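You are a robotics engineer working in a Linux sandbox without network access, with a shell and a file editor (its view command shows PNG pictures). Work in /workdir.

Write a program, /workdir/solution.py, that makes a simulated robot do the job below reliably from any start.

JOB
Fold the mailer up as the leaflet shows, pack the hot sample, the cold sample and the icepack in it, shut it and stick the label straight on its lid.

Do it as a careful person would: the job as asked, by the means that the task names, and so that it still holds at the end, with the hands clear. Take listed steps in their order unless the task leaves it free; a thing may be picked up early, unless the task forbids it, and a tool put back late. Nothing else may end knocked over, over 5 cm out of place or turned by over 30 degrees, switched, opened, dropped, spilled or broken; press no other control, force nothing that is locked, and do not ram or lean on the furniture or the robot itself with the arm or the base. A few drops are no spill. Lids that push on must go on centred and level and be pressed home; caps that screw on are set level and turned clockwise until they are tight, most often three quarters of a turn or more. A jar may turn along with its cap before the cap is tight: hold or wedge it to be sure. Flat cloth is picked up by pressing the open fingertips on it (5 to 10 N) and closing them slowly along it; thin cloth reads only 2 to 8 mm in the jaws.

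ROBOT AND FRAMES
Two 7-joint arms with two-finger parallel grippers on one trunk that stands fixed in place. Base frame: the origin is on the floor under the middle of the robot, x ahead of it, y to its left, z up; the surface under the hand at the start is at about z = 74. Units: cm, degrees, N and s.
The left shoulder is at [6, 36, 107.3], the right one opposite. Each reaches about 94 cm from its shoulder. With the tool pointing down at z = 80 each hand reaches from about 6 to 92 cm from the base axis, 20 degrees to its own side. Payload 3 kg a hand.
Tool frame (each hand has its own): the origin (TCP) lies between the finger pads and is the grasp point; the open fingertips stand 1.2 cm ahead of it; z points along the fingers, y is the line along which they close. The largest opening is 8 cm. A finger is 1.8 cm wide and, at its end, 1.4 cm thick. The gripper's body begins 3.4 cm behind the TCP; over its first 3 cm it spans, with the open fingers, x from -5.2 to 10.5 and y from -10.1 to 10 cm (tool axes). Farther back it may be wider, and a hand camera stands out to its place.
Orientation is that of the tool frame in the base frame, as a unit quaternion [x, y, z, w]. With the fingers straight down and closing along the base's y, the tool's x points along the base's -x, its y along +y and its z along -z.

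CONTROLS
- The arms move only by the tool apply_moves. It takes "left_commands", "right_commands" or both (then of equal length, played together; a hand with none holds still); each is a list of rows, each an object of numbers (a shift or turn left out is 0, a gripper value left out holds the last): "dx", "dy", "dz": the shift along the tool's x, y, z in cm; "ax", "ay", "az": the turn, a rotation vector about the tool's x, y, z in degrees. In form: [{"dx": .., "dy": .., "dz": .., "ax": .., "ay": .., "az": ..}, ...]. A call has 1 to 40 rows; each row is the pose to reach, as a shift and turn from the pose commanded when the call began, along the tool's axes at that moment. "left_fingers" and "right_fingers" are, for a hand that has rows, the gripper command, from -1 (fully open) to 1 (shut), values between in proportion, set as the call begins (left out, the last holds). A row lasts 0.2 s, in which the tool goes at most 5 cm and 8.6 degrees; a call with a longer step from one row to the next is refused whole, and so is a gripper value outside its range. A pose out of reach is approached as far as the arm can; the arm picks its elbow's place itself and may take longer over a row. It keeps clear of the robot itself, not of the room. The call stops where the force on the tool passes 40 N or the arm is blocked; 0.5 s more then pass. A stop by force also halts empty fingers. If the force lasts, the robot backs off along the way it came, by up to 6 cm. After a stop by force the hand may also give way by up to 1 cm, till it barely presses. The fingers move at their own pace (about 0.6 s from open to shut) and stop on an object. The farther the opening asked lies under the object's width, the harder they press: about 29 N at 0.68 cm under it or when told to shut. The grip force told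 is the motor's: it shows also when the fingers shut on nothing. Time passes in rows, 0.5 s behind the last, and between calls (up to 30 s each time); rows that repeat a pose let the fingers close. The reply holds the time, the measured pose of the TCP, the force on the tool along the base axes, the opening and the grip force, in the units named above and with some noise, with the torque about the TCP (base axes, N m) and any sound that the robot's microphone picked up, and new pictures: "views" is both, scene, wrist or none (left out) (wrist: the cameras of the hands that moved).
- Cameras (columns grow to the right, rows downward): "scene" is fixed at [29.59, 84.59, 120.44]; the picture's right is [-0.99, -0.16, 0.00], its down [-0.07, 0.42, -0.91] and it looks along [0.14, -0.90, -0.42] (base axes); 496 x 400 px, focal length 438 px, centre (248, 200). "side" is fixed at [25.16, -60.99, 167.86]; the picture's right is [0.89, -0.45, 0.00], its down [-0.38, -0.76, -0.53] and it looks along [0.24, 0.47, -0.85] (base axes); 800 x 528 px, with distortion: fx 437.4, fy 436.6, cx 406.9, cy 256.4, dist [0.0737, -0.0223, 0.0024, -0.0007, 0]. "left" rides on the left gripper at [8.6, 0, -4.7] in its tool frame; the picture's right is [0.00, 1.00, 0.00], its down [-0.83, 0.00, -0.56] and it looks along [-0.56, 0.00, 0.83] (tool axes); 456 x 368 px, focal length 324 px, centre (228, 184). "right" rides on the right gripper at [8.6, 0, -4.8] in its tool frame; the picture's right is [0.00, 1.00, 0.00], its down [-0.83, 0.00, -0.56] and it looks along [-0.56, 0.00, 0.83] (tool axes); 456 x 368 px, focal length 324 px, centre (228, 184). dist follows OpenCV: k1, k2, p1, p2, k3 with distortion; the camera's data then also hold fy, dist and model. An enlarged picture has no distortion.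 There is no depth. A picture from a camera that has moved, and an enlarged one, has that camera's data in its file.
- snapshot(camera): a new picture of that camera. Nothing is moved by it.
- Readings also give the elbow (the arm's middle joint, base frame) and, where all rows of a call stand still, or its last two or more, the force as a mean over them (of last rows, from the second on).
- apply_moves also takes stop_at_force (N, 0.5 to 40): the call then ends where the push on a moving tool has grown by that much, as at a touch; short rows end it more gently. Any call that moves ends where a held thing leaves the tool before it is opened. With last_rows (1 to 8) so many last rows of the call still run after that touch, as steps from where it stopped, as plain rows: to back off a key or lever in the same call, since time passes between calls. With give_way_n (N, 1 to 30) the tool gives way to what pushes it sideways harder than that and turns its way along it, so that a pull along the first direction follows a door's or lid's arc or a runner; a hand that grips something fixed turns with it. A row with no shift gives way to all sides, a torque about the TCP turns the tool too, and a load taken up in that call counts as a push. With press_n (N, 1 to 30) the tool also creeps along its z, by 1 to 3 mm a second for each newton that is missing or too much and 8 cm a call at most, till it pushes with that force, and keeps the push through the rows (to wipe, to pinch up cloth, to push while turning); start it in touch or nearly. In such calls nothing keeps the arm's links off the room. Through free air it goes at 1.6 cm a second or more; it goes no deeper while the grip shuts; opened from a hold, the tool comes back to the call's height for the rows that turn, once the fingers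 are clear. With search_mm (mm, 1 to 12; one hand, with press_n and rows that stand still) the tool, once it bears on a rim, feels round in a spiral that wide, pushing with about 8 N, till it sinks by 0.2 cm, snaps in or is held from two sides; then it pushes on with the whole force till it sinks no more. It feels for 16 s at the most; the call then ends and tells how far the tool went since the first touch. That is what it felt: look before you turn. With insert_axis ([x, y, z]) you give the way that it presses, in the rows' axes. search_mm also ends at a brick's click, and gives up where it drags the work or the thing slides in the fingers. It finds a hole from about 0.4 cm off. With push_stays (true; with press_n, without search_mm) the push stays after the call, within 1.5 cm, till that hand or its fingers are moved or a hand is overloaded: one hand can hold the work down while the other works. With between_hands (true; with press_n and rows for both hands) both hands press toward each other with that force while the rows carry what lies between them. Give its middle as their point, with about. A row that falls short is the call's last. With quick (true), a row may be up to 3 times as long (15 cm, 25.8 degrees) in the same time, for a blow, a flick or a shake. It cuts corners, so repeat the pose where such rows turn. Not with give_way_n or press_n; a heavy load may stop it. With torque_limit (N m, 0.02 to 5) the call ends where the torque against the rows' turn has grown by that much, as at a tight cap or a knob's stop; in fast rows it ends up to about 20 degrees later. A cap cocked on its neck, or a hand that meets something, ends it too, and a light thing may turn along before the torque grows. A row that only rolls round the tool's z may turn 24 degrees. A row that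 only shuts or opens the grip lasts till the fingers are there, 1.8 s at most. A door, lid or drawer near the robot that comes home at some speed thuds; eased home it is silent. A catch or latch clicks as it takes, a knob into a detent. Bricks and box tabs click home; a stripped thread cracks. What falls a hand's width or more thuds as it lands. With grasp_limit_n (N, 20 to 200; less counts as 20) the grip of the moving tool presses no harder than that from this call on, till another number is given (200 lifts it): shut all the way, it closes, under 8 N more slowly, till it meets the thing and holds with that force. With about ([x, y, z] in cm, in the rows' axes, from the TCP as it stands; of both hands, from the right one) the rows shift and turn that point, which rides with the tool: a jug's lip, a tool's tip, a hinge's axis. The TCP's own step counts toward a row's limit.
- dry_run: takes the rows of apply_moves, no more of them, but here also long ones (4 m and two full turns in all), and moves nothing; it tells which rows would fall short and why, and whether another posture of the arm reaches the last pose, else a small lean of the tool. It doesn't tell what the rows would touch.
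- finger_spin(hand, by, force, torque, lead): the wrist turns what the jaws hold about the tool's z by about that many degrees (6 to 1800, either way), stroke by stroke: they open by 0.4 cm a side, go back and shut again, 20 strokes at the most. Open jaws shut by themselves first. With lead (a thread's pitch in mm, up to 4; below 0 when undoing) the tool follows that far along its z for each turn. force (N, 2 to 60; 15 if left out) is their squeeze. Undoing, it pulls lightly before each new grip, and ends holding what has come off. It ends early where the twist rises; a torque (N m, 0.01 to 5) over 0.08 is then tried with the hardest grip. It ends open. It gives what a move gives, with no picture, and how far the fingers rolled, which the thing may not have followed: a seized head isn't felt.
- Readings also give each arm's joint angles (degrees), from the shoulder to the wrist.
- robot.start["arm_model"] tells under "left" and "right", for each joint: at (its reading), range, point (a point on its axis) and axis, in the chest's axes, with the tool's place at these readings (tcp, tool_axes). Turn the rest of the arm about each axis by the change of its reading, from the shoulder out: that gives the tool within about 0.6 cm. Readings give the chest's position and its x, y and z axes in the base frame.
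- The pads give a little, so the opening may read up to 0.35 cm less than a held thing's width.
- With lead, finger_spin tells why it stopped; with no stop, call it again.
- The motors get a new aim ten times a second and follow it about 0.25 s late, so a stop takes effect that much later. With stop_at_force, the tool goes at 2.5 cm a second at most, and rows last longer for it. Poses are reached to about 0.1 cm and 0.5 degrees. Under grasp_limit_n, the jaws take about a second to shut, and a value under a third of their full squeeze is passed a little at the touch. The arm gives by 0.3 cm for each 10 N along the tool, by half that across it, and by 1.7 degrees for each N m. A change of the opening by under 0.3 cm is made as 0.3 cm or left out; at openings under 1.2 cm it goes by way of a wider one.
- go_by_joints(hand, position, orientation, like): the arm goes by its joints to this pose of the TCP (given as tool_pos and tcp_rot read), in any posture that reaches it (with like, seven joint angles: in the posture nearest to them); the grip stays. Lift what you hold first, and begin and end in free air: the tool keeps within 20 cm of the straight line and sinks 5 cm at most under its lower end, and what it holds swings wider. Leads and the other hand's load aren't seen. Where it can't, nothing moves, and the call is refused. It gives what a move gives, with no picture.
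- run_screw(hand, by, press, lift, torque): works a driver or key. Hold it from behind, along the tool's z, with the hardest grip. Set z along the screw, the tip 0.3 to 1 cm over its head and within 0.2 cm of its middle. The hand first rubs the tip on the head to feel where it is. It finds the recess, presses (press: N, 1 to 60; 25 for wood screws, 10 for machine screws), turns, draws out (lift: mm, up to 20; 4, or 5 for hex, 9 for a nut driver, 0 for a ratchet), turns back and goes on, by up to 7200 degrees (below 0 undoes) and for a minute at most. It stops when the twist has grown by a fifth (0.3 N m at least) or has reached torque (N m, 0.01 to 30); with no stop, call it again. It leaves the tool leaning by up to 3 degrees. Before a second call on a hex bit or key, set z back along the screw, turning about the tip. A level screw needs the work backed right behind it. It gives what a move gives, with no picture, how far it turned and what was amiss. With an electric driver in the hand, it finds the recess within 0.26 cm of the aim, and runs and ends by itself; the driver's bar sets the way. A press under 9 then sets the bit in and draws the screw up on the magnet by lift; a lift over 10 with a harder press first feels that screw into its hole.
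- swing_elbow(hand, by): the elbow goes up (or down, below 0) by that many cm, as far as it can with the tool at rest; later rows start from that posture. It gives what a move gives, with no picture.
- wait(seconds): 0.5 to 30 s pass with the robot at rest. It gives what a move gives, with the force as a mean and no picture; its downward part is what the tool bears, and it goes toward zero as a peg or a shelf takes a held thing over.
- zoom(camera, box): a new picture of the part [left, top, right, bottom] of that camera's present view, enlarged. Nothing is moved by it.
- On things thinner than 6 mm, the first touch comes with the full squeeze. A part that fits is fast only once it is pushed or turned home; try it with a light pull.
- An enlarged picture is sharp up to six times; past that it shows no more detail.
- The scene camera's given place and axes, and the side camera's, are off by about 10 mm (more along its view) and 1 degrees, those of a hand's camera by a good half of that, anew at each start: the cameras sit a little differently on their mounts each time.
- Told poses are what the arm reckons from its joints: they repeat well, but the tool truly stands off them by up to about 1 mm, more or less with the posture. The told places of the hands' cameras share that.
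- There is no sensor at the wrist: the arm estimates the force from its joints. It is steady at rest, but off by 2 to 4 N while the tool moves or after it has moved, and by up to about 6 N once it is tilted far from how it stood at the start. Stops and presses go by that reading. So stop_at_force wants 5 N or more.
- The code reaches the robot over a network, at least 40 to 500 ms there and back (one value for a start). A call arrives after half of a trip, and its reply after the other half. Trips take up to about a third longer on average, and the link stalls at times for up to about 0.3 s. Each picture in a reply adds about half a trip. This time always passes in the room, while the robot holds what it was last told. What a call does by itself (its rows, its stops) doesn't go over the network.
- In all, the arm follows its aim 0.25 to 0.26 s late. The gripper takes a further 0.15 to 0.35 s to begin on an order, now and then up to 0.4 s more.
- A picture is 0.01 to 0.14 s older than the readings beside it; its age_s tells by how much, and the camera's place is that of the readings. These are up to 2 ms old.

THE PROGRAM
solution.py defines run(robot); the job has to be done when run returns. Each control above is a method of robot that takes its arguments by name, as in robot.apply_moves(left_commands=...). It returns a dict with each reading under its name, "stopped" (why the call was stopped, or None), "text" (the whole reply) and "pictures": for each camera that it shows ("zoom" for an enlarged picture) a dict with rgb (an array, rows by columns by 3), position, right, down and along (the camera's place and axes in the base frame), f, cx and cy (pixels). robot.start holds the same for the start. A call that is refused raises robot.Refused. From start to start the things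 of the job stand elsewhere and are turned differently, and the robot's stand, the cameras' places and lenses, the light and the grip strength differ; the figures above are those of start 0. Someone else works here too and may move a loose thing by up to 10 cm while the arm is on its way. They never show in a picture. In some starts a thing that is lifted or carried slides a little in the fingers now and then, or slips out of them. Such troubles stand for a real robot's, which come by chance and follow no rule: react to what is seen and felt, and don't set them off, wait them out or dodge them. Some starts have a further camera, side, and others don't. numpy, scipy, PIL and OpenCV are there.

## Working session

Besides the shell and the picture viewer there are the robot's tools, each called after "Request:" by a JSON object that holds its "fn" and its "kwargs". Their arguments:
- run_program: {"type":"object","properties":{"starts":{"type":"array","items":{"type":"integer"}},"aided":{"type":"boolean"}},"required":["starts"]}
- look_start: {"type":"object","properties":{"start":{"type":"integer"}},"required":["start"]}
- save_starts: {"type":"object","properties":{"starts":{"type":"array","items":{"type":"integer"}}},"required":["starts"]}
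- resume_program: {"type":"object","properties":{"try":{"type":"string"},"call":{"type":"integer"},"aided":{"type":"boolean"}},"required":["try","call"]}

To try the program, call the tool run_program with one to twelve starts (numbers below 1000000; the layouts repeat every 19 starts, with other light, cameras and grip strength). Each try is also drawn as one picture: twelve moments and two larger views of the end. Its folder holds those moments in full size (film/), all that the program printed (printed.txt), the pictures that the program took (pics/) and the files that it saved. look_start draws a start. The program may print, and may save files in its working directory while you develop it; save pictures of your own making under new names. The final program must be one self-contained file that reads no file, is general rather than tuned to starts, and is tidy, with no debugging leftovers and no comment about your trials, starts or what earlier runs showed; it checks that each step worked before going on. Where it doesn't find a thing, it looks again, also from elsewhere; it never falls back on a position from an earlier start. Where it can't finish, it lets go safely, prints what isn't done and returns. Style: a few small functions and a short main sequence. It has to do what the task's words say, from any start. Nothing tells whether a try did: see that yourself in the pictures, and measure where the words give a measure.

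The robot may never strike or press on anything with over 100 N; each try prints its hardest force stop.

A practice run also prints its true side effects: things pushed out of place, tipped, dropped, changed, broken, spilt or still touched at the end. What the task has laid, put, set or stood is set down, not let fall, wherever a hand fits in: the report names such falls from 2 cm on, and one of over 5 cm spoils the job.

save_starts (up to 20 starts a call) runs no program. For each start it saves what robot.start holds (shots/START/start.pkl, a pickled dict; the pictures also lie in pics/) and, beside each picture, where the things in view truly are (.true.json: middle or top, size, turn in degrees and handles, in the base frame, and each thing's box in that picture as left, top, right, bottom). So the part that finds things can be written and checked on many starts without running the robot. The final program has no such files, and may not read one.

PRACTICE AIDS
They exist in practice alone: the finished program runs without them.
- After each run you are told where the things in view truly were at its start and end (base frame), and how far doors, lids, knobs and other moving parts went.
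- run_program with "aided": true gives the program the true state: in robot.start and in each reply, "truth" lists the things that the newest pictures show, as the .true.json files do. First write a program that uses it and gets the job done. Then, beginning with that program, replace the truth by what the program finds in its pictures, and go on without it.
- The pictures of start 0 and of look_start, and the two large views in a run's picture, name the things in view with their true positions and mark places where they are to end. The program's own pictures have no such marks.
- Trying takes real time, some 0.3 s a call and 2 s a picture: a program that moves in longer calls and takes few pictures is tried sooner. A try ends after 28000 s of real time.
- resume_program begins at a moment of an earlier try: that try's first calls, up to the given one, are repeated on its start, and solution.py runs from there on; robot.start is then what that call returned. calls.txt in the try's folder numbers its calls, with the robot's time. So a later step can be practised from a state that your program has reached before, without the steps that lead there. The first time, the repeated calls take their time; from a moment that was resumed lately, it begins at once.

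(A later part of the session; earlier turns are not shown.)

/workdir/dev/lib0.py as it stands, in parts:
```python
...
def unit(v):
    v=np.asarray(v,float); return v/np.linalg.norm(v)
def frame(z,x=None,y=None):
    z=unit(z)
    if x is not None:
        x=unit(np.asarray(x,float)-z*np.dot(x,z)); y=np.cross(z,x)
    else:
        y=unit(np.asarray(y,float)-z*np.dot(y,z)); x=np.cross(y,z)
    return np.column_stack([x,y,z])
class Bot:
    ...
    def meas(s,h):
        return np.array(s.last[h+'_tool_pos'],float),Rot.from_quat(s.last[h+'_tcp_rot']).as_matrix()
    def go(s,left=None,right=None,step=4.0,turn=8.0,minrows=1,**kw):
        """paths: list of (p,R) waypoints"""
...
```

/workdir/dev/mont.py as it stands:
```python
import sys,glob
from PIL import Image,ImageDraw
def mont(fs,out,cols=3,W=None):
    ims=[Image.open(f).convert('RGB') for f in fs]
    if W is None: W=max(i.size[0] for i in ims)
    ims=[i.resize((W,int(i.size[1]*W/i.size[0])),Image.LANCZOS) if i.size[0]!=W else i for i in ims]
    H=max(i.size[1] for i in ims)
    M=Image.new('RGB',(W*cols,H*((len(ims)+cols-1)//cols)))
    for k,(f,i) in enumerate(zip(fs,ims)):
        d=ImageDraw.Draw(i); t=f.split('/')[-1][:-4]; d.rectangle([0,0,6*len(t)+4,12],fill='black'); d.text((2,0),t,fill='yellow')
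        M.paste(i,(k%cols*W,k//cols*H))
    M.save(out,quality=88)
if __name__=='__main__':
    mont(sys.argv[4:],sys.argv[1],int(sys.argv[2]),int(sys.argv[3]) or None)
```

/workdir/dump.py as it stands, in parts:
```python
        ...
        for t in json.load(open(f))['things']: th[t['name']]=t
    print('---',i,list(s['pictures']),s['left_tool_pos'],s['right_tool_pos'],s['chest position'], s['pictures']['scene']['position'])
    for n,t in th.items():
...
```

View /tmp/a.jpg

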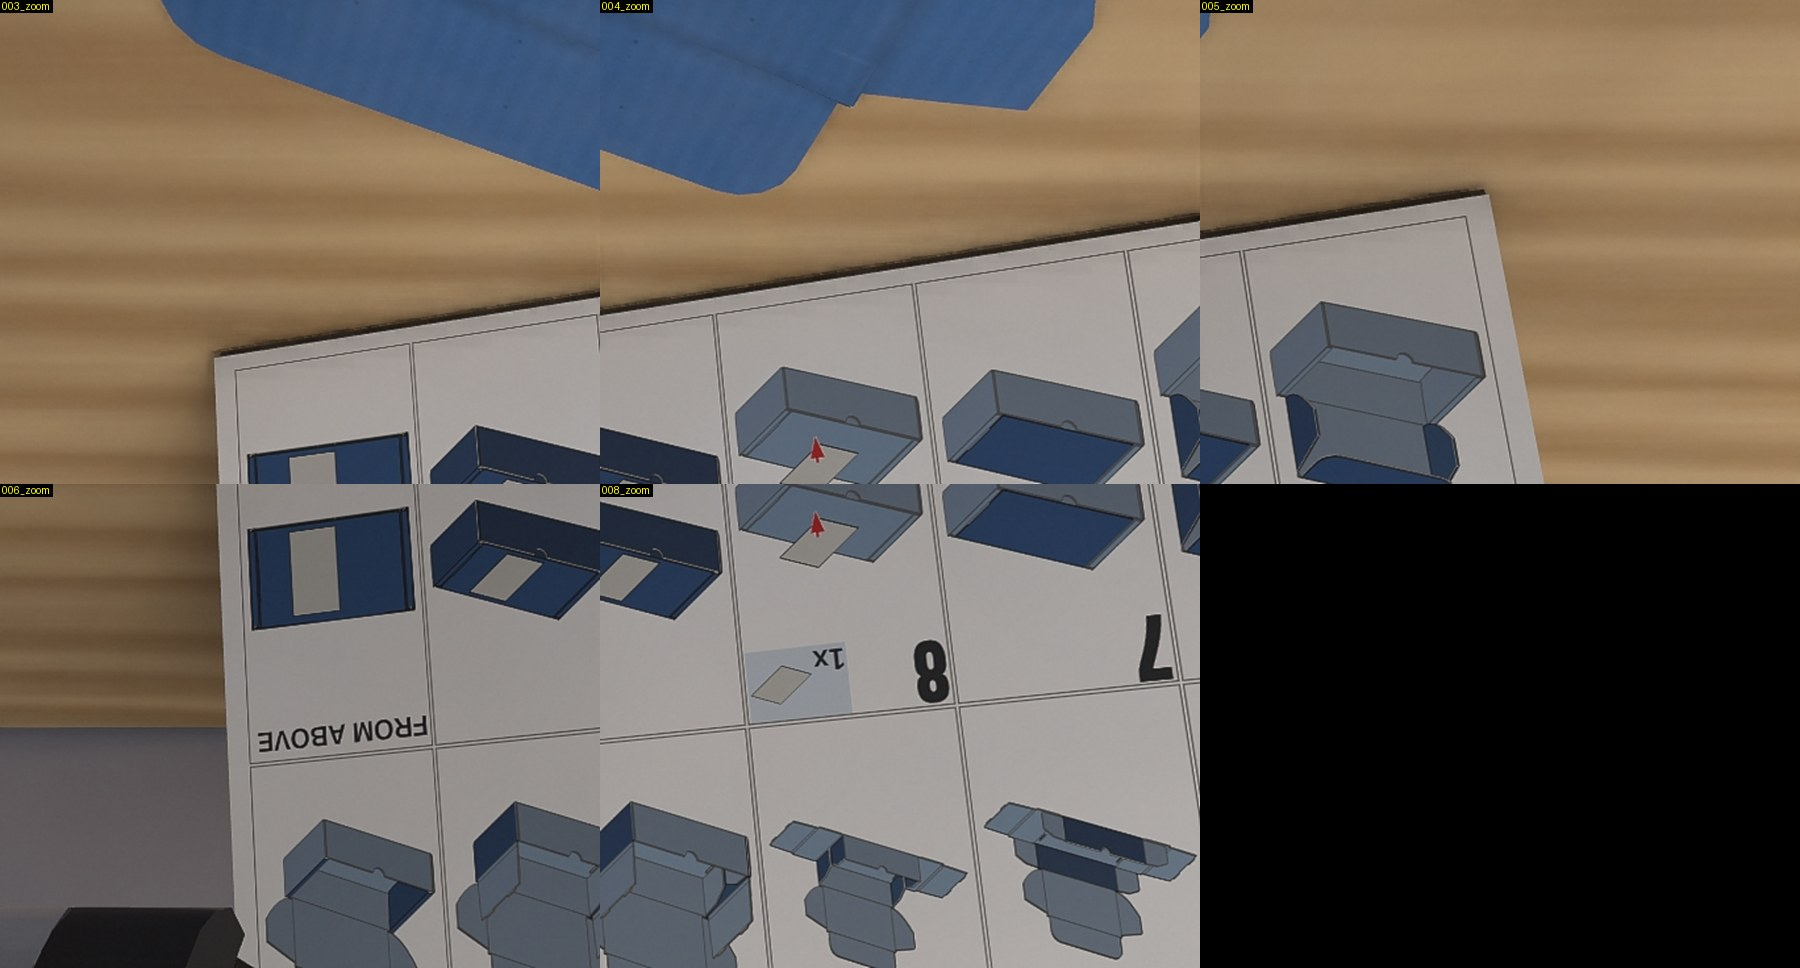

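```bash
cd /workdir; python3 dev/mont.py /tmp/a.jpg 3 640 runs/003_start0/pics/01[01]_right.png runs/003_start0/pics/01[2-5]_zoom.png
```

```text
(no output)
```

View /tmp/a.jpg

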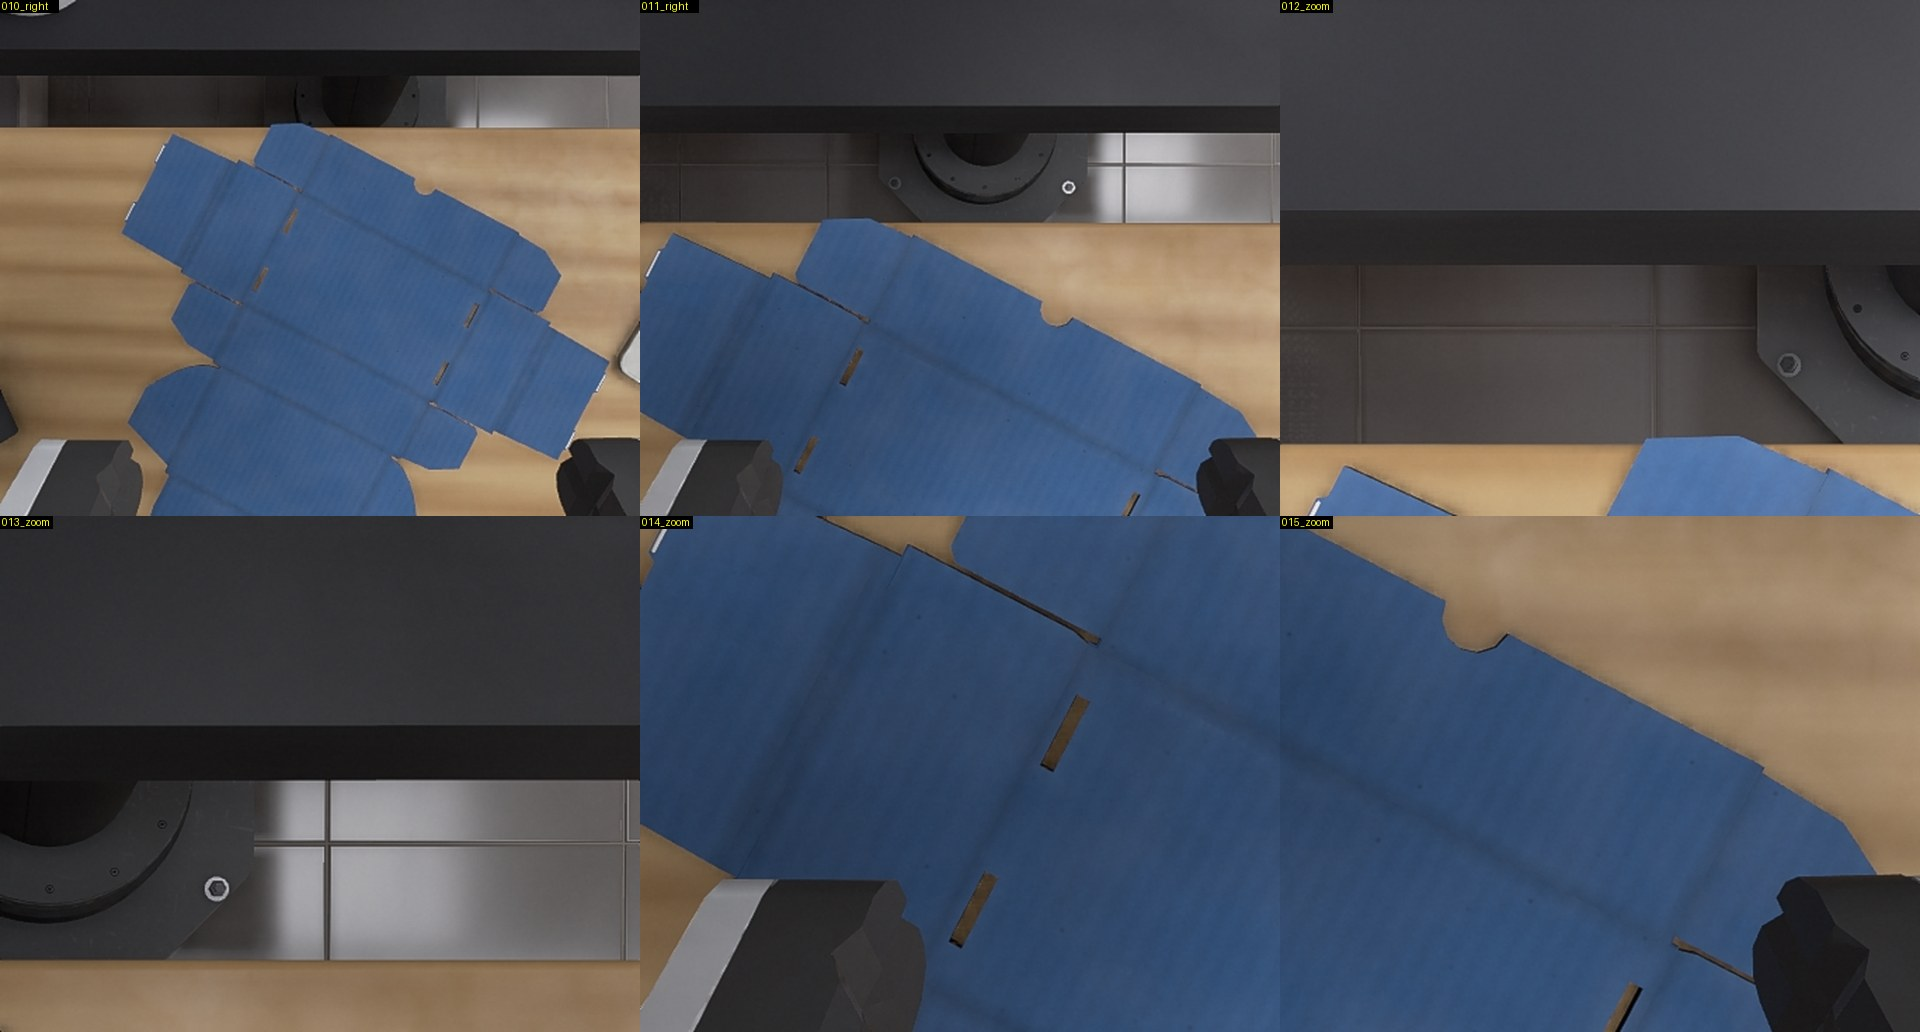

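View /workdir/runs/003_start0/film.png

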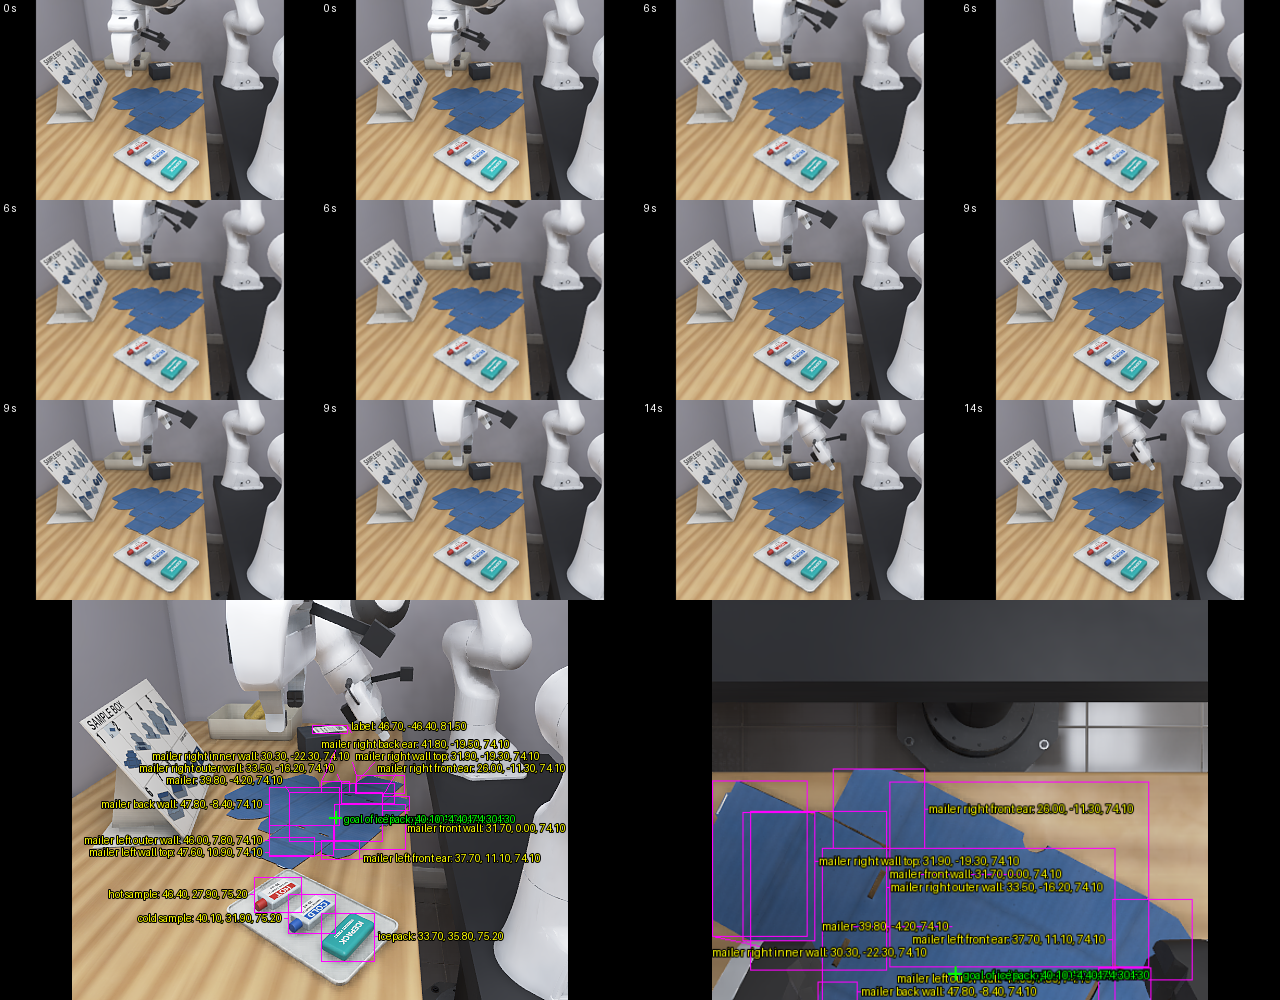

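```bash
cd /workdir; cat > dev/ortho.py <<'E'
import numpy as np, json, cv2
from PIL import Image
def load(p):
    d=json.load(open(p[:-4]+'.json')); d={k:(np.array(v) if isinstance(v,list) else v) for k,v in d.items()}
    d['rgb']=np.array(Image.open(p).convert('RGB')); return d
def proj(c,P):
    d=P-c['position']; z=d@c['along']; x=d@c['right']/z; y=d@c['down']/z
    if 'dist' in c:
        k1,k2,p1,p2,k3=c['dist']; r=x*x+y*y; g=1+k1*r+k2*r*r+k3*r**3
        x,y=x*g+2*p1*x*y+p2*(r+2*x*x),y*g+p1*(r+2*y*y)+2*p2*x*y
    return np.stack([c['f']*x+c['cx']-.5,c.get('fy',c['f'])*y+c['cy']-.5],-1)
def ortho(c,cen,ang,z,u=(-14,31),v=(-26,26),s=25):
    U,V=np.meshgrid(np.arange(u[1],u[0],-1/s),np.arange(v[1],v[0],-1/s),indexing='ij')
    a=np.radians(ang)
    P=np.stack([cen[0]+U*np.cos(a)-V*np.sin(a),cen[1]+U*np.sin(a)+V*np.cos(a),np.full(U.shape,z)],-1)
    q=proj(c,P).astype(np.float32)
    im=cv2.remap(c['rgb'],q[...,0],q[...,1],cv2.INTER_CUBIC)
    return im
def grid(im,u=(-14,31),v=(-26,26),s=25,st=2):
    im=im.copy(); o=im.copy()
    for k in range(int(u[0]),int(u[1])+1):
        if k%st==0:
            y=int((u[1]-k)*s); cv2.line(o,(0,y),(im.shape[1],y),(255,255,0),1); cv2.putText(im,str(k),(0,y),0,0.45,(255,0,0),1)
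    for k in range(int(v[0]),int(v[1])+1):
        if k%st==0:
            x=int((v[1]-k)*s); cv2.line(o,(x,0),(x,im.shape[0]),(255,255,0),1); cv2.putText(im,str(k),(x,12),0,0.45,(255,0,0),1)
    return cv2.addWeighted(im,0.75,o,0.25,0)
E
python3 - <<'E'
import sys; sys.path.insert(0,'dev')
from ortho import *
c=load('runs/002_start0/pics/002_zoom.png')
Image.fromarray(grid(ortho(c,[39.8,-4.2],-27,74.25))).save('/tmp/a.png')
c=load('runs/003_start0/pics/010_right.png')
Image.fromarray(grid(ortho(c,[39.8,-4.2],-27,74.25))).save('/tmp/b.png')
E
```

```text
(no output)
```

View /tmp/b.png

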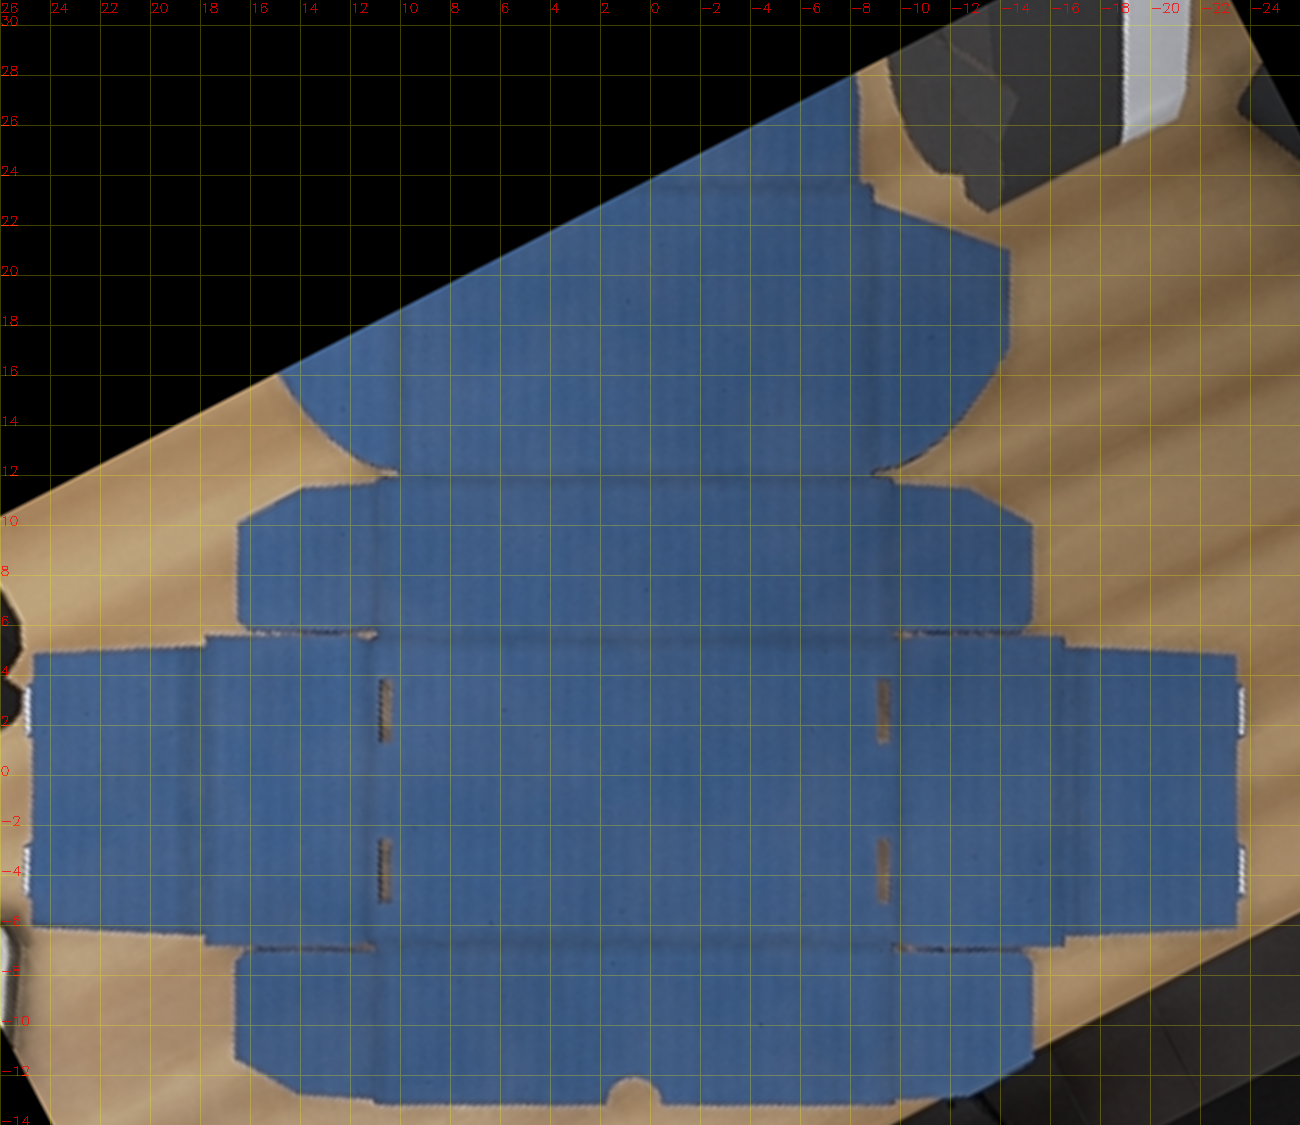

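```bash
cd /workdir; cat dev/lib0.py > solution.py; cat >> solution.py <<'E'
def run(robot):
    b=Bot(robot)
    D=frame([0,0,-1],x=[-1,0,0])
    # left camera looks along -y, level
    al=np.array([0,-1.,0]); 
    z=unit([0,-0.83,-0.56]); x=unit([0,0.56,-0.83])
    L=frame([0,-0.83,0.0-0.56],x=[0,0.56,-0.83])
    L=frame([0,-0.83,0.56],x=[0,0.56,0.83])
    b.go(left=[([45,35,105],frame([0,0,-1],x=[0,-1,0]))],right=[([45,-20,95],D)])
    L=frame([0,-0.83,-0.56],x=[0,-0.56,0.83])
    print(L, L@np.array([-.56,0,.83]))
    L=frame([0,-1,0.0],x=[0,0,1])
    b.go(left=[([45,25,105],frame([0,-0.7,-0.7],x=[0,-1,0]))])
    b.go(left=[([45,25,100],L)])
    L=frame([0,-0.83,0.56],x=[0,0.56,0.83])
    r=b.go(left=[([45,22,93],L)])
    for yaw,f in((0,-1),(90,-1),(90,1)):
        R=Rot.from_euler('z',yaw,degrees=True).as_matrix()@D
        r=b.go(right=[([45,-8,97.5],R)]*4,right_fingers=f)
        print(r['right_tool_pos'],r['right_tcp_rot'],r['right_opening'],r['left_tool_pos'],r['left_tcp_rot'])
        robot.snapshot(camera='left')
        robot.zoom(camera='left',box=[228-114,184-122,228+114,184+62])
        robot.zoom(camera='left',box=[228-57,184-52,228+57,184+40])
E
```

```text
(no output)
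```

Request:
{"fn": "run_program", "kwargs": {"starts": [6], "aided": true}}

```text
start 6: the program ran to its end; ended at 23 s after 16 calls; force stops 0; side effects: none; picture: runs/004_start6/film.png
truly, at the start (base frame, cm): mailer middle [49.0, -3.7, 74.1], turned -80.0 degrees; hot sample middle [56.5, 39.3, 75.2], turned 96.0 degrees; mailer inside top [49.4, -3.6, 74.3], turned -80.0 degrees; cold sample middle [49.1, 38.2, 75.2], turned 99.0 degrees; icepack middle [41.7, 37.1, 75.2], turned 102.0 degrees; label middle [63.1, -39.0, 81.5], turned -88.0 degrees; mailer right back ear middle [59.9, -14.6, 74.1], turned to 0.0 degrees (shut 90.0, open 0.0); sample tray middle [49.1, 38.2, 74.4], turned 99.0 degrees; mailer right lid wing middle [68.7, -12.0, 74.1], turned to 0.0 degrees (shut 90.0, open 0.0); mailer right outer wall middle [51.3, -17.0, 74.1], turned to -0.0 degrees (shut 90.0, open 0.0); mailer right wall top middle [51.9, -20.4, 74.1], turned to 0.0 degrees (shut 90.0, open 0.0); mailer right inner wall middle [52.5, -23.8, 74.1], turned to 0.0 degrees (shut 90.0, open 0.0); mailer back wall middle [57.9, -2.2, 74.1], turned to -0.0 degrees (shut 90.0, open 0.0); mailer lid middle [66.7, -0.6, 74.1], turned to -0.0 degrees (shut 90.0, open 0.0); label feeder middle [66.4, -38.8, 77.7], turned -88.0 degrees; mailer right front ear middle [42.4, -17.7, 74.1], turned to -0.0 degrees (shut 90.0, open 0.0)
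truly, at the end (base frame, cm): mailer middle [49.0, -3.7, 74.1], turned -80.0 degrees; hot sample middle [56.5, 39.3, 75.2], turned 96.0 degrees; mailer inside top [49.4, -3.6, 74.3], turned -80.0 degrees; cold sample middle [49.1, 38.2, 75.2], turned 99.0 degrees; icepack middle [41.5, 37.0, 75.2], turned 100.0 degrees; label middle [63.1, -39.0, 81.5], turned -88.0 degrees; mailer left inner wall middle [45.5, 16.4, 74.1], turned to 0.0 degrees (shut 90.0, open 0.0); mailer left wall top middle [46.1, 13.0, 74.1], turned to 0.0 degrees (shut 90.0, open 0.0); mailer left outer wall middle [46.7, 9.6, 74.1], turned to -0.0 degrees (shut 90.0, open 0.0); mailer front wall middle [40.1, -5.2, 74.1], turned to 0.0 degrees (shut 90.0, open 0.0); mailer left back ear middle [55.6, 10.3, 74.1], turned to 0.0 degrees (shut 90.0, open 0.0); sample tray middle [49.1, 38.2, 74.4], turned 99.0 degrees; mailer left front ear middle [38.1, 7.2, 74.1], turned to -0.0 degrees (shut 90.0, open 0.0); mailer right front ear middle [42.4, -17.7, 74.1], turned to -0.0 degrees (shut 90.0, open 0.0); mailer right outer wall middle [51.3, -17.0, 74.1], turned to -0.0 degrees (shut 90.0, open 0.0); mailer back wall middle [57.9, -2.2, 74.1], turned to -0.0 degrees (shut 90.0, open 0.0)
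truly, parts that move: mailer right back ear turns from 90 (shut) to 0 (open) degrees: 0 at the start, 0 to 0 on the way, 0 at the end; mailer right lid wing turns from 90 (shut) to 0 (open) degrees: 0 at the start, 0 to 0 on the way, 0 at the end; mailer right outer wall turns from 90 (shut) to 0 (open) degrees: -0 at the start, -0 to -0 on the way, -0 at the end; mailer right wall top turns from 90 (shut) to 0 (open) degrees: 0 at the start, 0 to 0 on the way, 0 at the end; mailer right inner wall turns from 90 (shut) to 0 (open) degrees: 0 at the start, 0 to 0 on the way, 0 at the end; mailer back wall turns from 90 (shut) to 0 (open) degrees: -0 at the start, -0 to -0 on the way, -0 at the end; mailer lid turns from 90 (shut) to 0 (open) degrees: -0 at the start, -0 to -0 on the way, -0 at the end; mailer right front ear turns from 90 (shut) to 0 (open) degrees: -0 at the start, -0 to -0 on the way, -0 at the end
[[ 0.   -1.    0.  ]
 [-0.56 -0.   -0.83]
 [ 0.83  0.   -0.56]] [ 0.   -0.37 -0.93]
STOPPED stopped in row 5 (left hand): the arm was blocked (hand on something outside); the commanded pose is now the measured one
[44.94, -8.03, 97.44] [-0.001, 1.0, 0.0, 0.0] 7.99 [45.06, 22.17, 93.11] [0.331, -0.335, 0.626, 0.621]
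[44.96, -8.01, 97.48] [0.708, -0.707, -0.001, -0.002] 7.99 [45.07, 22.18, 93.11] [0.332, -0.335, 0.626, 0.621]
[44.96, -8.01, 97.48] [-0.707, 0.707, 0.001, 0.002] 0.0 [45.07, 22.18, 93.11] [0.332, -0.335, 0.626, 0.621]
```

```bash
cd /workdir; ls runs/004_start6/pics/*.png | tail -9; python3 dev/mont.py /tmp/a.jpg 3 600 $(ls runs/004_start6/pics/*.png | tail -9)
```

```text
runs/004_start6/pics/008_left.png
runs/004_start6/pics/009_zoom.png
runs/004_start6/pics/010_zoom.png
runs/004_start6/pics/013_left.png
runs/004_start6/pics/014_zoom.png
runs/004_start6/pics/015_zoom.png
runs/004_start6/pics/017_left.png
runs/004_start6/pics/018_zoom.png
runs/004_start6/pics/019_zoom.png
```

View /tmp/a.jpg

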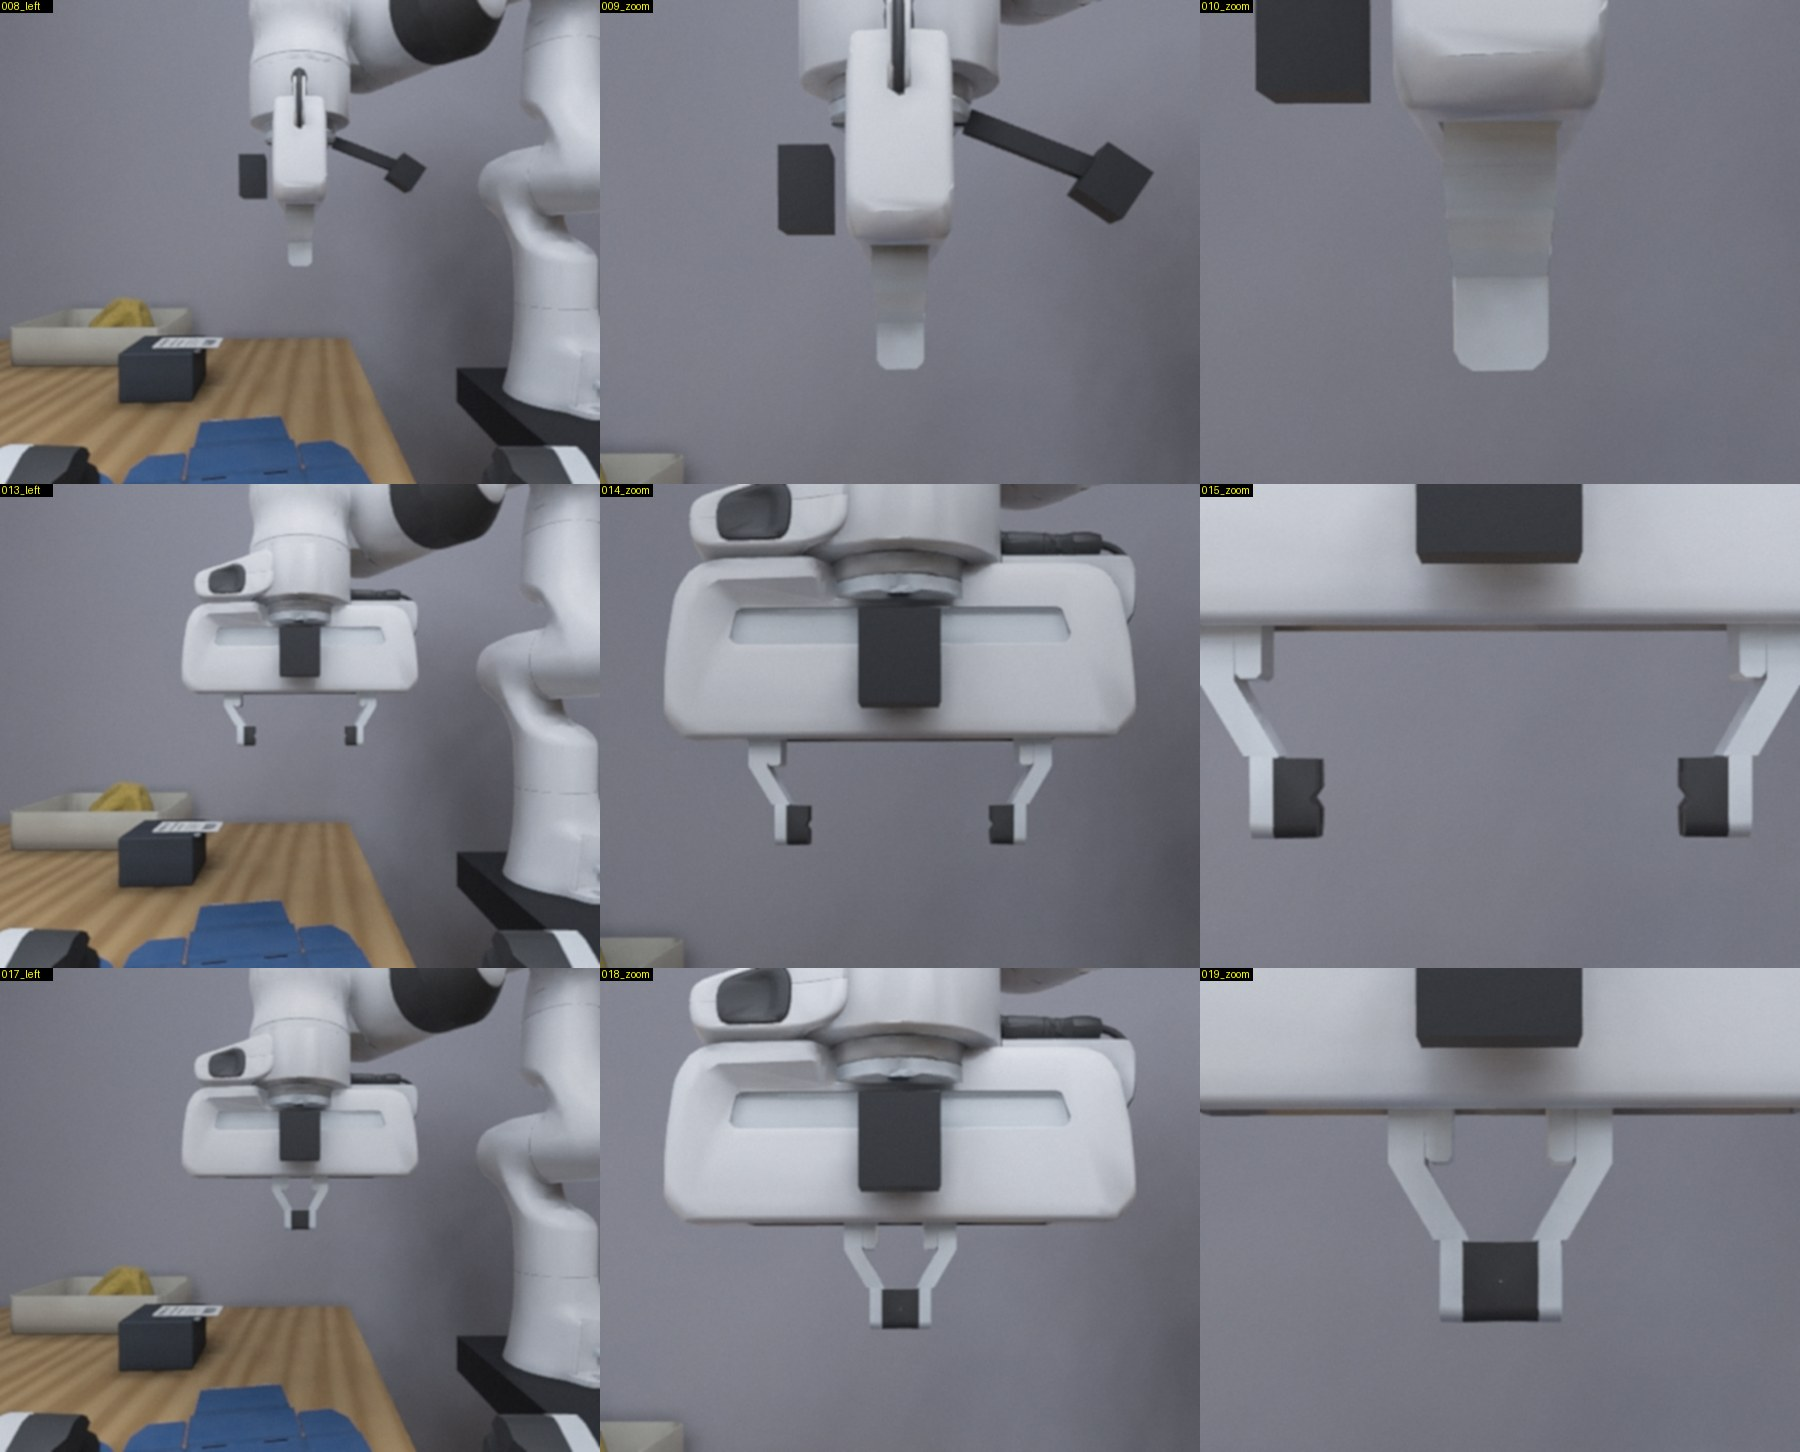

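```bash
cd /workdir; cat > dev/lib1.py <<'E'
Z=np.array([0,0,1.])
def rot(axis,deg): return Rot.from_rotvec(unit(axis)*np.radians(deg)).as_matrix()
class M:
    def __init__(s,c,ang,z=74.0):
        s.o=np.array([c[0],c[1],z]); s.R=rot(Z,ang); s.u=s.R[:,0]; s.v=s.R[:,1]; s.ang=ang
    def p(s,u,v,z): return s.o+s.R@np.array([u,v,z],float)
    def loc(s,P): return s.R.T@(np.asarray(P)-s.o)
def truthM(r):
    t=[t for t in r['truth'] if t['name']=='mailer'][0]
    return M(t['centre'],t['yaw']+90)
def at(P,R,off=(0,0,1.2)): return (np.asarray(P,float)-R@np.asarray(off,float),R)
SH={'mailer front wall':'F','mailer back wall':'B','mailer lid':'lid','mailer tuck flap':'tuck'}
def short(n):
    if n in SH: return SH[n]
    w=n.split()[1:]
    return w[0][0].upper()+{'front ear':'fe','back ear':'be','outer wall':'ow','wall top':'wt','inner wall':'iw','lid wing':'wing'}[' '.join(w[1:])]
def show(b,tag,cams=('side',),zoom=None):
    th={}
    for c in cams:
        r=b.r.snapshot(camera=c)
        for t in r.get('truth',[]): th[t['name']]=t
    m=th.get('mailer')
    print(f"[{tag}] t={r.get('time_s')}",(m['centre'],m['yaw'],m['tilt']) if m else None,' '.join(f"{short(n)}={t['now']:.0f}" for n,t in sorted(th.items()) if 'now' in t and abs(t['now'])>0.6),'| flat:',','.join(short(n) for n,t in sorted(th.items()) if 'now' in t and abs(t['now'])<=0.6))
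    return th
def forces(b,tag=''):
    r=b.last
    print('  ',tag,'L',np.array(r['left_tool_pos']),r['left_wrist_force'],'R',np.array(r['right_tool_pos']),r['right_wrist_force'],r['left_opening'],r['right_opening'], [k for k in r if 'sound' in k or 'heard' in k], [l for l in r['text'].split('\n') if 'click' in l or 'sound' in l or 'heard' in l])
E
cat dev/lib0.py dev/lib1.py > solution.py; cat >> solution.py <<'E'
def run(robot):
    b=Bot(robot); m=truthM(robot.start)
    RL=rot(m.u,-15)@frame(-Z,x=m.v); RR=rot(m.v,-3)@frame(-Z,x=-m.v)
    b.go(left=[at(m.p(3,7,15),RL)],right=[at(m.p(-9,-6,15),RR)],left_fingers=1,right_fingers=-1)
    b.go(left=[at(m.p(3,7,1.0),RL)])
    r=b.go(left=[b.cmd['left']]*6,press_n=8,push_stays=True); print(r['text']); b.cmd['left']=b.meas('left')
    sy=np.sign(RR[:,1]@-m.u); off=(0,4*sy,1.2)
    b.go(right=[at(m.p(-12.8,-6,0.8),RR,off)]); forces(b)
    r=b.go(right=[at(m.p(-12.8,-6,-0.6),RR,off)],step=0.2,stop_at_force=5); forces(b,'touch')
    p,R=b.meas('right'); z0=m.loc(p+R@off)[2]; print('tip z',z0)
    b.go(right=[at(m.p(-12.8,-6,z0+0.03),RR,off)]); forces(b)
    b.go(right=[at(m.p(-12.0,-6,z0+0.03),RR,off)],step=0.2); forces(b,'push')
    show(b,'pushed')
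    def pt(th,L): return at(m.p(-5.9-L*np.cos(np.radians(th)),-6,z0+0.03+L*np.sin(np.radians(th))),RR,off)
    b.go(right=[pt(t,6.1-t*0.01) for t in range(2,22,2)]); forces(b,'20')
    show(b,'20',('side','scene'))
    b.go(right=[pt(t,6.1-t*0.015) for t in range(24,62,4)]); forces(b,'60')
    show(b,'60')
    for top in (60,90,110,130,150):
        b.go(right=[pt(t,5.2) for t in range(60,top+1,5)]); forces(b,top)
        show(b,f'at {top}')
        b.go(right=[pt(t,5.2) for t in range(top,15,-10)])
        show(b,f'rel {top}')
        b.go(right=[pt(t,5.2) for t in range(20,60,10)])
E
```

```text
(no output)
```

Request:
{"fn": "run_program", "kwargs": {"starts": [6], "aided": true}}

```text
start 6: the program ran to its end; ended at 66 s after 38 calls; force stops 0; side effects: sample box is still touched; picture: runs/005_start6/film.png
truly, at the start (base frame, cm): mailer middle [49.0, -3.7, 74.1], turned -80.0 degrees; hot sample middle [56.5, 39.3, 75.2], turned 96.0 degrees; mailer inside top [49.4, -3.6, 74.3], turned -80.0 degrees; cold sample middle [49.1, 38.2, 75.2], turned 99.0 degrees; icepack middle [41.7, 37.1, 75.2], turned 102.0 degrees; label middle [63.1, -39.0, 81.5], turned -88.0 degrees; mailer right back ear middle [59.9, -14.6, 74.1], turned to 0.0 degrees (shut 90.0, open 0.0); sample tray middle [49.1, 38.2, 74.4], turned 99.0 degrees; mailer right lid wing middle [68.7, -12.0, 74.1], turned to 0.0 degrees (shut 90.0, open 0.0); mailer right outer wall middle [51.3, -17.0, 74.1], turned to -0.0 degrees (shut 90.0, open 0.0); mailer right wall top middle [51.9, -20.4, 74.1], turned to 0.0 degrees (shut 90.0, open 0.0); mailer right inner wall middle [52.5, -23.8, 74.1], turned to 0.0 degrees (shut 90.0, open 0.0); mailer back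 wall middle [57.9, -2.2, 74.1], turned to -0.0 degrees (shut 90.0, open 0.0); mailer lid middle [66.7, -0.6, 74.1], turned to -0.0 degrees (shut 90.0, open 0.0); label feeder middle [66.4, -38.8, 77.7], turned -88.0 degrees; mailer right front ear middle [42.4, -17.7, 74.1], turned to -0.0 degrees (shut 90.0, open 0.0)
truly, at the end (base frame, cm): mailer middle [49.2, -3.8, 74.1], turned -80.0 degrees; hot sample middle [56.5, 39.3, 75.2], turned 96.0 degrees; mailer inside top [49.6, -3.7, 74.3], turned -80.0 degrees; cold sample middle [49.1, 38.2, 75.2], turned 99.0 degrees; icepack middle [41.7, 37.1, 75.2], turned 102.0 degrees; label middle [63.1, -39.0, 81.5], turned -88.0 degrees; mailer left outer wall middle [46.7, 9.5, 74.1], turned to 0.0 degrees (shut 90.0, open 0.0); mailer left back ear middle [55.7, 10.2, 74.2], turned to 0.0 degrees (shut 90.0, open 0.0); mailer front wall middle [40.3, -5.4, 74.2], turned to -0.0 degrees (shut 90.0, open 0.0); mailer right front ear middle [42.6, -17.8, 74.2], turned to -0.0 degrees (shut 90.0, open 0.0); mailer back wall middle [58.1, -2.2, 74.1], turned to 0.0 degrees (shut 90.0, open 0.0); mailer left wall top middle [46.1, 12.9, 74.2], turned to -0.0 degrees (shut 90.0, open 0.0); mailer right outer wall middle [51.6, -17.1, 74.2], turned to -0.0 degrees (shut 90.0, open 0.0); mailer left front ear middle [38.1, 7.0, 74.1], turned to 0.0 degrees (shut 90.0, open 0.0); mailer right wall top middle [52.2, -20.5, 74.2], turned to 0.0 degrees (shut 90.0, open 0.0); mailer left inner wall middle [45.5, 16.3, 74.2], turned to -0.0 degrees (shut 90.0, open 0.0)
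truly, parts that move: mailer right back ear turns from 90 (shut) to 0 (open) degrees: 0 at the start, 0 to 0 on the way, -0 at the end; mailer right lid wing turns from 90 (shut) to 0 (open) degrees: 0 at the start, 0 to 0 on the way, 0 at the end; mailer right outer wall turns from 90 (shut) to 0 (open) degrees: -0 at the start, -0 to -0 on the way, -0 at the end; mailer right wall top turns from 90 (shut) to 0 (open) degrees: 0 at the start, 0 to 0 on the way, 0 at the end; mailer right inner wall turns from 90 (shut) to 0 (open) degrees: 0 at the start, 0 to 0 on the way, -0 at the end; mailer back wall turns from 90 (shut) to 0 (open) degrees: -0 at the start, -0 to -0 on the way, 0 at the end; mailer lid turns from 90 (shut) to 0 (open) degrees: -0 at the start, -0 to -0 on the way, -0 at the end; mailer right front ear turns from 90 (shut) to 0 (open) degrees: -0 at the start, -0 to -0 on the way, -0 at the end
[-0.3, -0.3, 0.9] 0.0 7.99 [] []
STOPPED stopped in row 6 (right hand): the force on the tool changed by as much as was asked; the commanded pose now lies on the row's line, as far along as the tool got
   touch L [50.77  3.84 75.7 ] [-0.9, 2.1, 6.7] R [ 41.28 -11.07  75.51] [0.3, -0.5, 2.3] 0.0 7.99 [] []
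tip z 0.11180982346968449
    L [50.77  3.83 75.7 ] [-0.6, 2.1, 6.9] R [ 41.36 -11.17  75.53] [0.3, -0.9, 1.5] 0.0 7.99 [] []
   push L [50.8   3.82 75.7 ] [0.2, 1.7, 6.2] R [ 42.06 -11.06  75.55] [-1.3, -1.3, -0.8] 0.0 7.99 [] []
[pushed] t=None ([49.1, -3.8, 74.1], -80.0, 0)  | flat: B,F,Lbe,Lfe,Liw,Low,Lwt,Rfe,Row,Rwt
   20 L [50.81  3.81 75.7 ] [0.5, 0.6, 8.2] R [ 42.67 -11.02  77.56] [-0.4, -2.1, 0.4] 0.0 7.99 [] []
[20] t=None ([49.2, -3.8, 74.1], -80.0, 0)  | flat: B,F,Lbe,Lfe,Liw,Lwing,Low,Lwt,Rfe,Row,Rwt
   60 L [50.81  3.81 75.7 ] [0.4, 1.0, 8.3] R [ 45.54 -10.42  80.08] [-1.6, -0.2, 0.1] 0.0 7.99 [] []
[60] t=None ([49.2, -3.8, 74.1], -80.0, 0)  | flat: B,F,Lbe,Lfe,Liw,Lwing,Low,Lwt,Rfe,Row,Rwt
   60 L [50.81  3.81 75.7 ] [0.6, 0.8, 8.1] R [ 45.54 -10.42  80.09] [-1.8, -0.3, 0.0] 0.0 7.99 [] []
[at 60] t=None ([49.2, -3.8, 74.1], -80.0, 0)  | flat: B,F,Lbe,Lfe,Liw,Lwing,Low,Lwt,Rfe,Row,Rwt
[rel 60] t=None ([49.2, -3.8, 74.1], -80.0, 0)  | flat: B,F,Lbe,Lfe,Liw,Lwing,Low,Lwt,Riw,Row,Rwt
   90 L [50.81  3.81 75.7 ] [0.9, 0.8, 8.1] R [ 48.08 -10.03  80.81] [-0.9, -1.0, 0.5] 0.0 7.99 [] []
[at 90] t=None ([49.2, -3.8, 74.1], -80.0, 0)  | flat: B,F,Lbe,Lfe,Liw,Low,Lwt,Rbe,Rfe,Row,Rwt
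[rel 90] t=None ([49.2, -3.8, 74.1], -80.0, 0)  | flat: B,F,Lbe,Lfe,Liw,Lwing,Low,Lwt,Riw,Row,Rwt
   110 L [50.81  3.81 75.7 ] [0.7, 0.2, 8.3] R [49.86 -9.69 80.44] [-0.9, -2.9, 1.2] 0.0 7.99 [] []
[at 110] t=None ([49.2, -3.8, 74.1], -80.0, 0)  | flat: B,F,Lbe,Lfe,Liw,Low,Lwt,Rbe,Rfe,Row,Rwt
[rel 110] t=None ([49.2, -3.8, 74.1], -80.0, 0)  | flat: B,F,Lbe,Lfe,Liw,Lwing,Low,Lwt,Riw,Row,Rwt
   130 L [50.81  3.81 75.7 ] [0.2, 0.9, 8.8] R [51.42 -9.49 79.62] [-0.9, -0.6, 0.8] 0.0 7.99 [] []
[at 130] t=None ([49.2, -3.8, 74.1], -80.0, 0)  | flat: B,F,Lbe,Lfe,Liw,Low,Lwt,Rbe,Rfe,Row,Rwt
[rel 130] t=None ([49.2, -3.8, 74.1], -80.0, 0)  | flat: B,F,Lbe,Lfe,Liw,Lwing,Low,Lwt,Riw,Row,Rwt
   150 L [50.81  3.81 75.7 ] [0.4, 0.2, 8.2] R [52.59 -9.25 78.24] [-0.7, -2.1, 0.9] 0.0 7.99 [] []
[at 150] t=None ([49.2, -3.8, 74.1], -80.0, 0)  | flat: B,F,Lbe,Lfe,Liw,Low,Lwt,Rbe,Riw,Row,Rwt
[rel 150] t=None ([49.2, -3.8, 74.1], -80.0, 0)  | flat: B,F,Lbe,Lfe,Liw,Lwing,Low,Lwt,Riw,Row,Rwt
```

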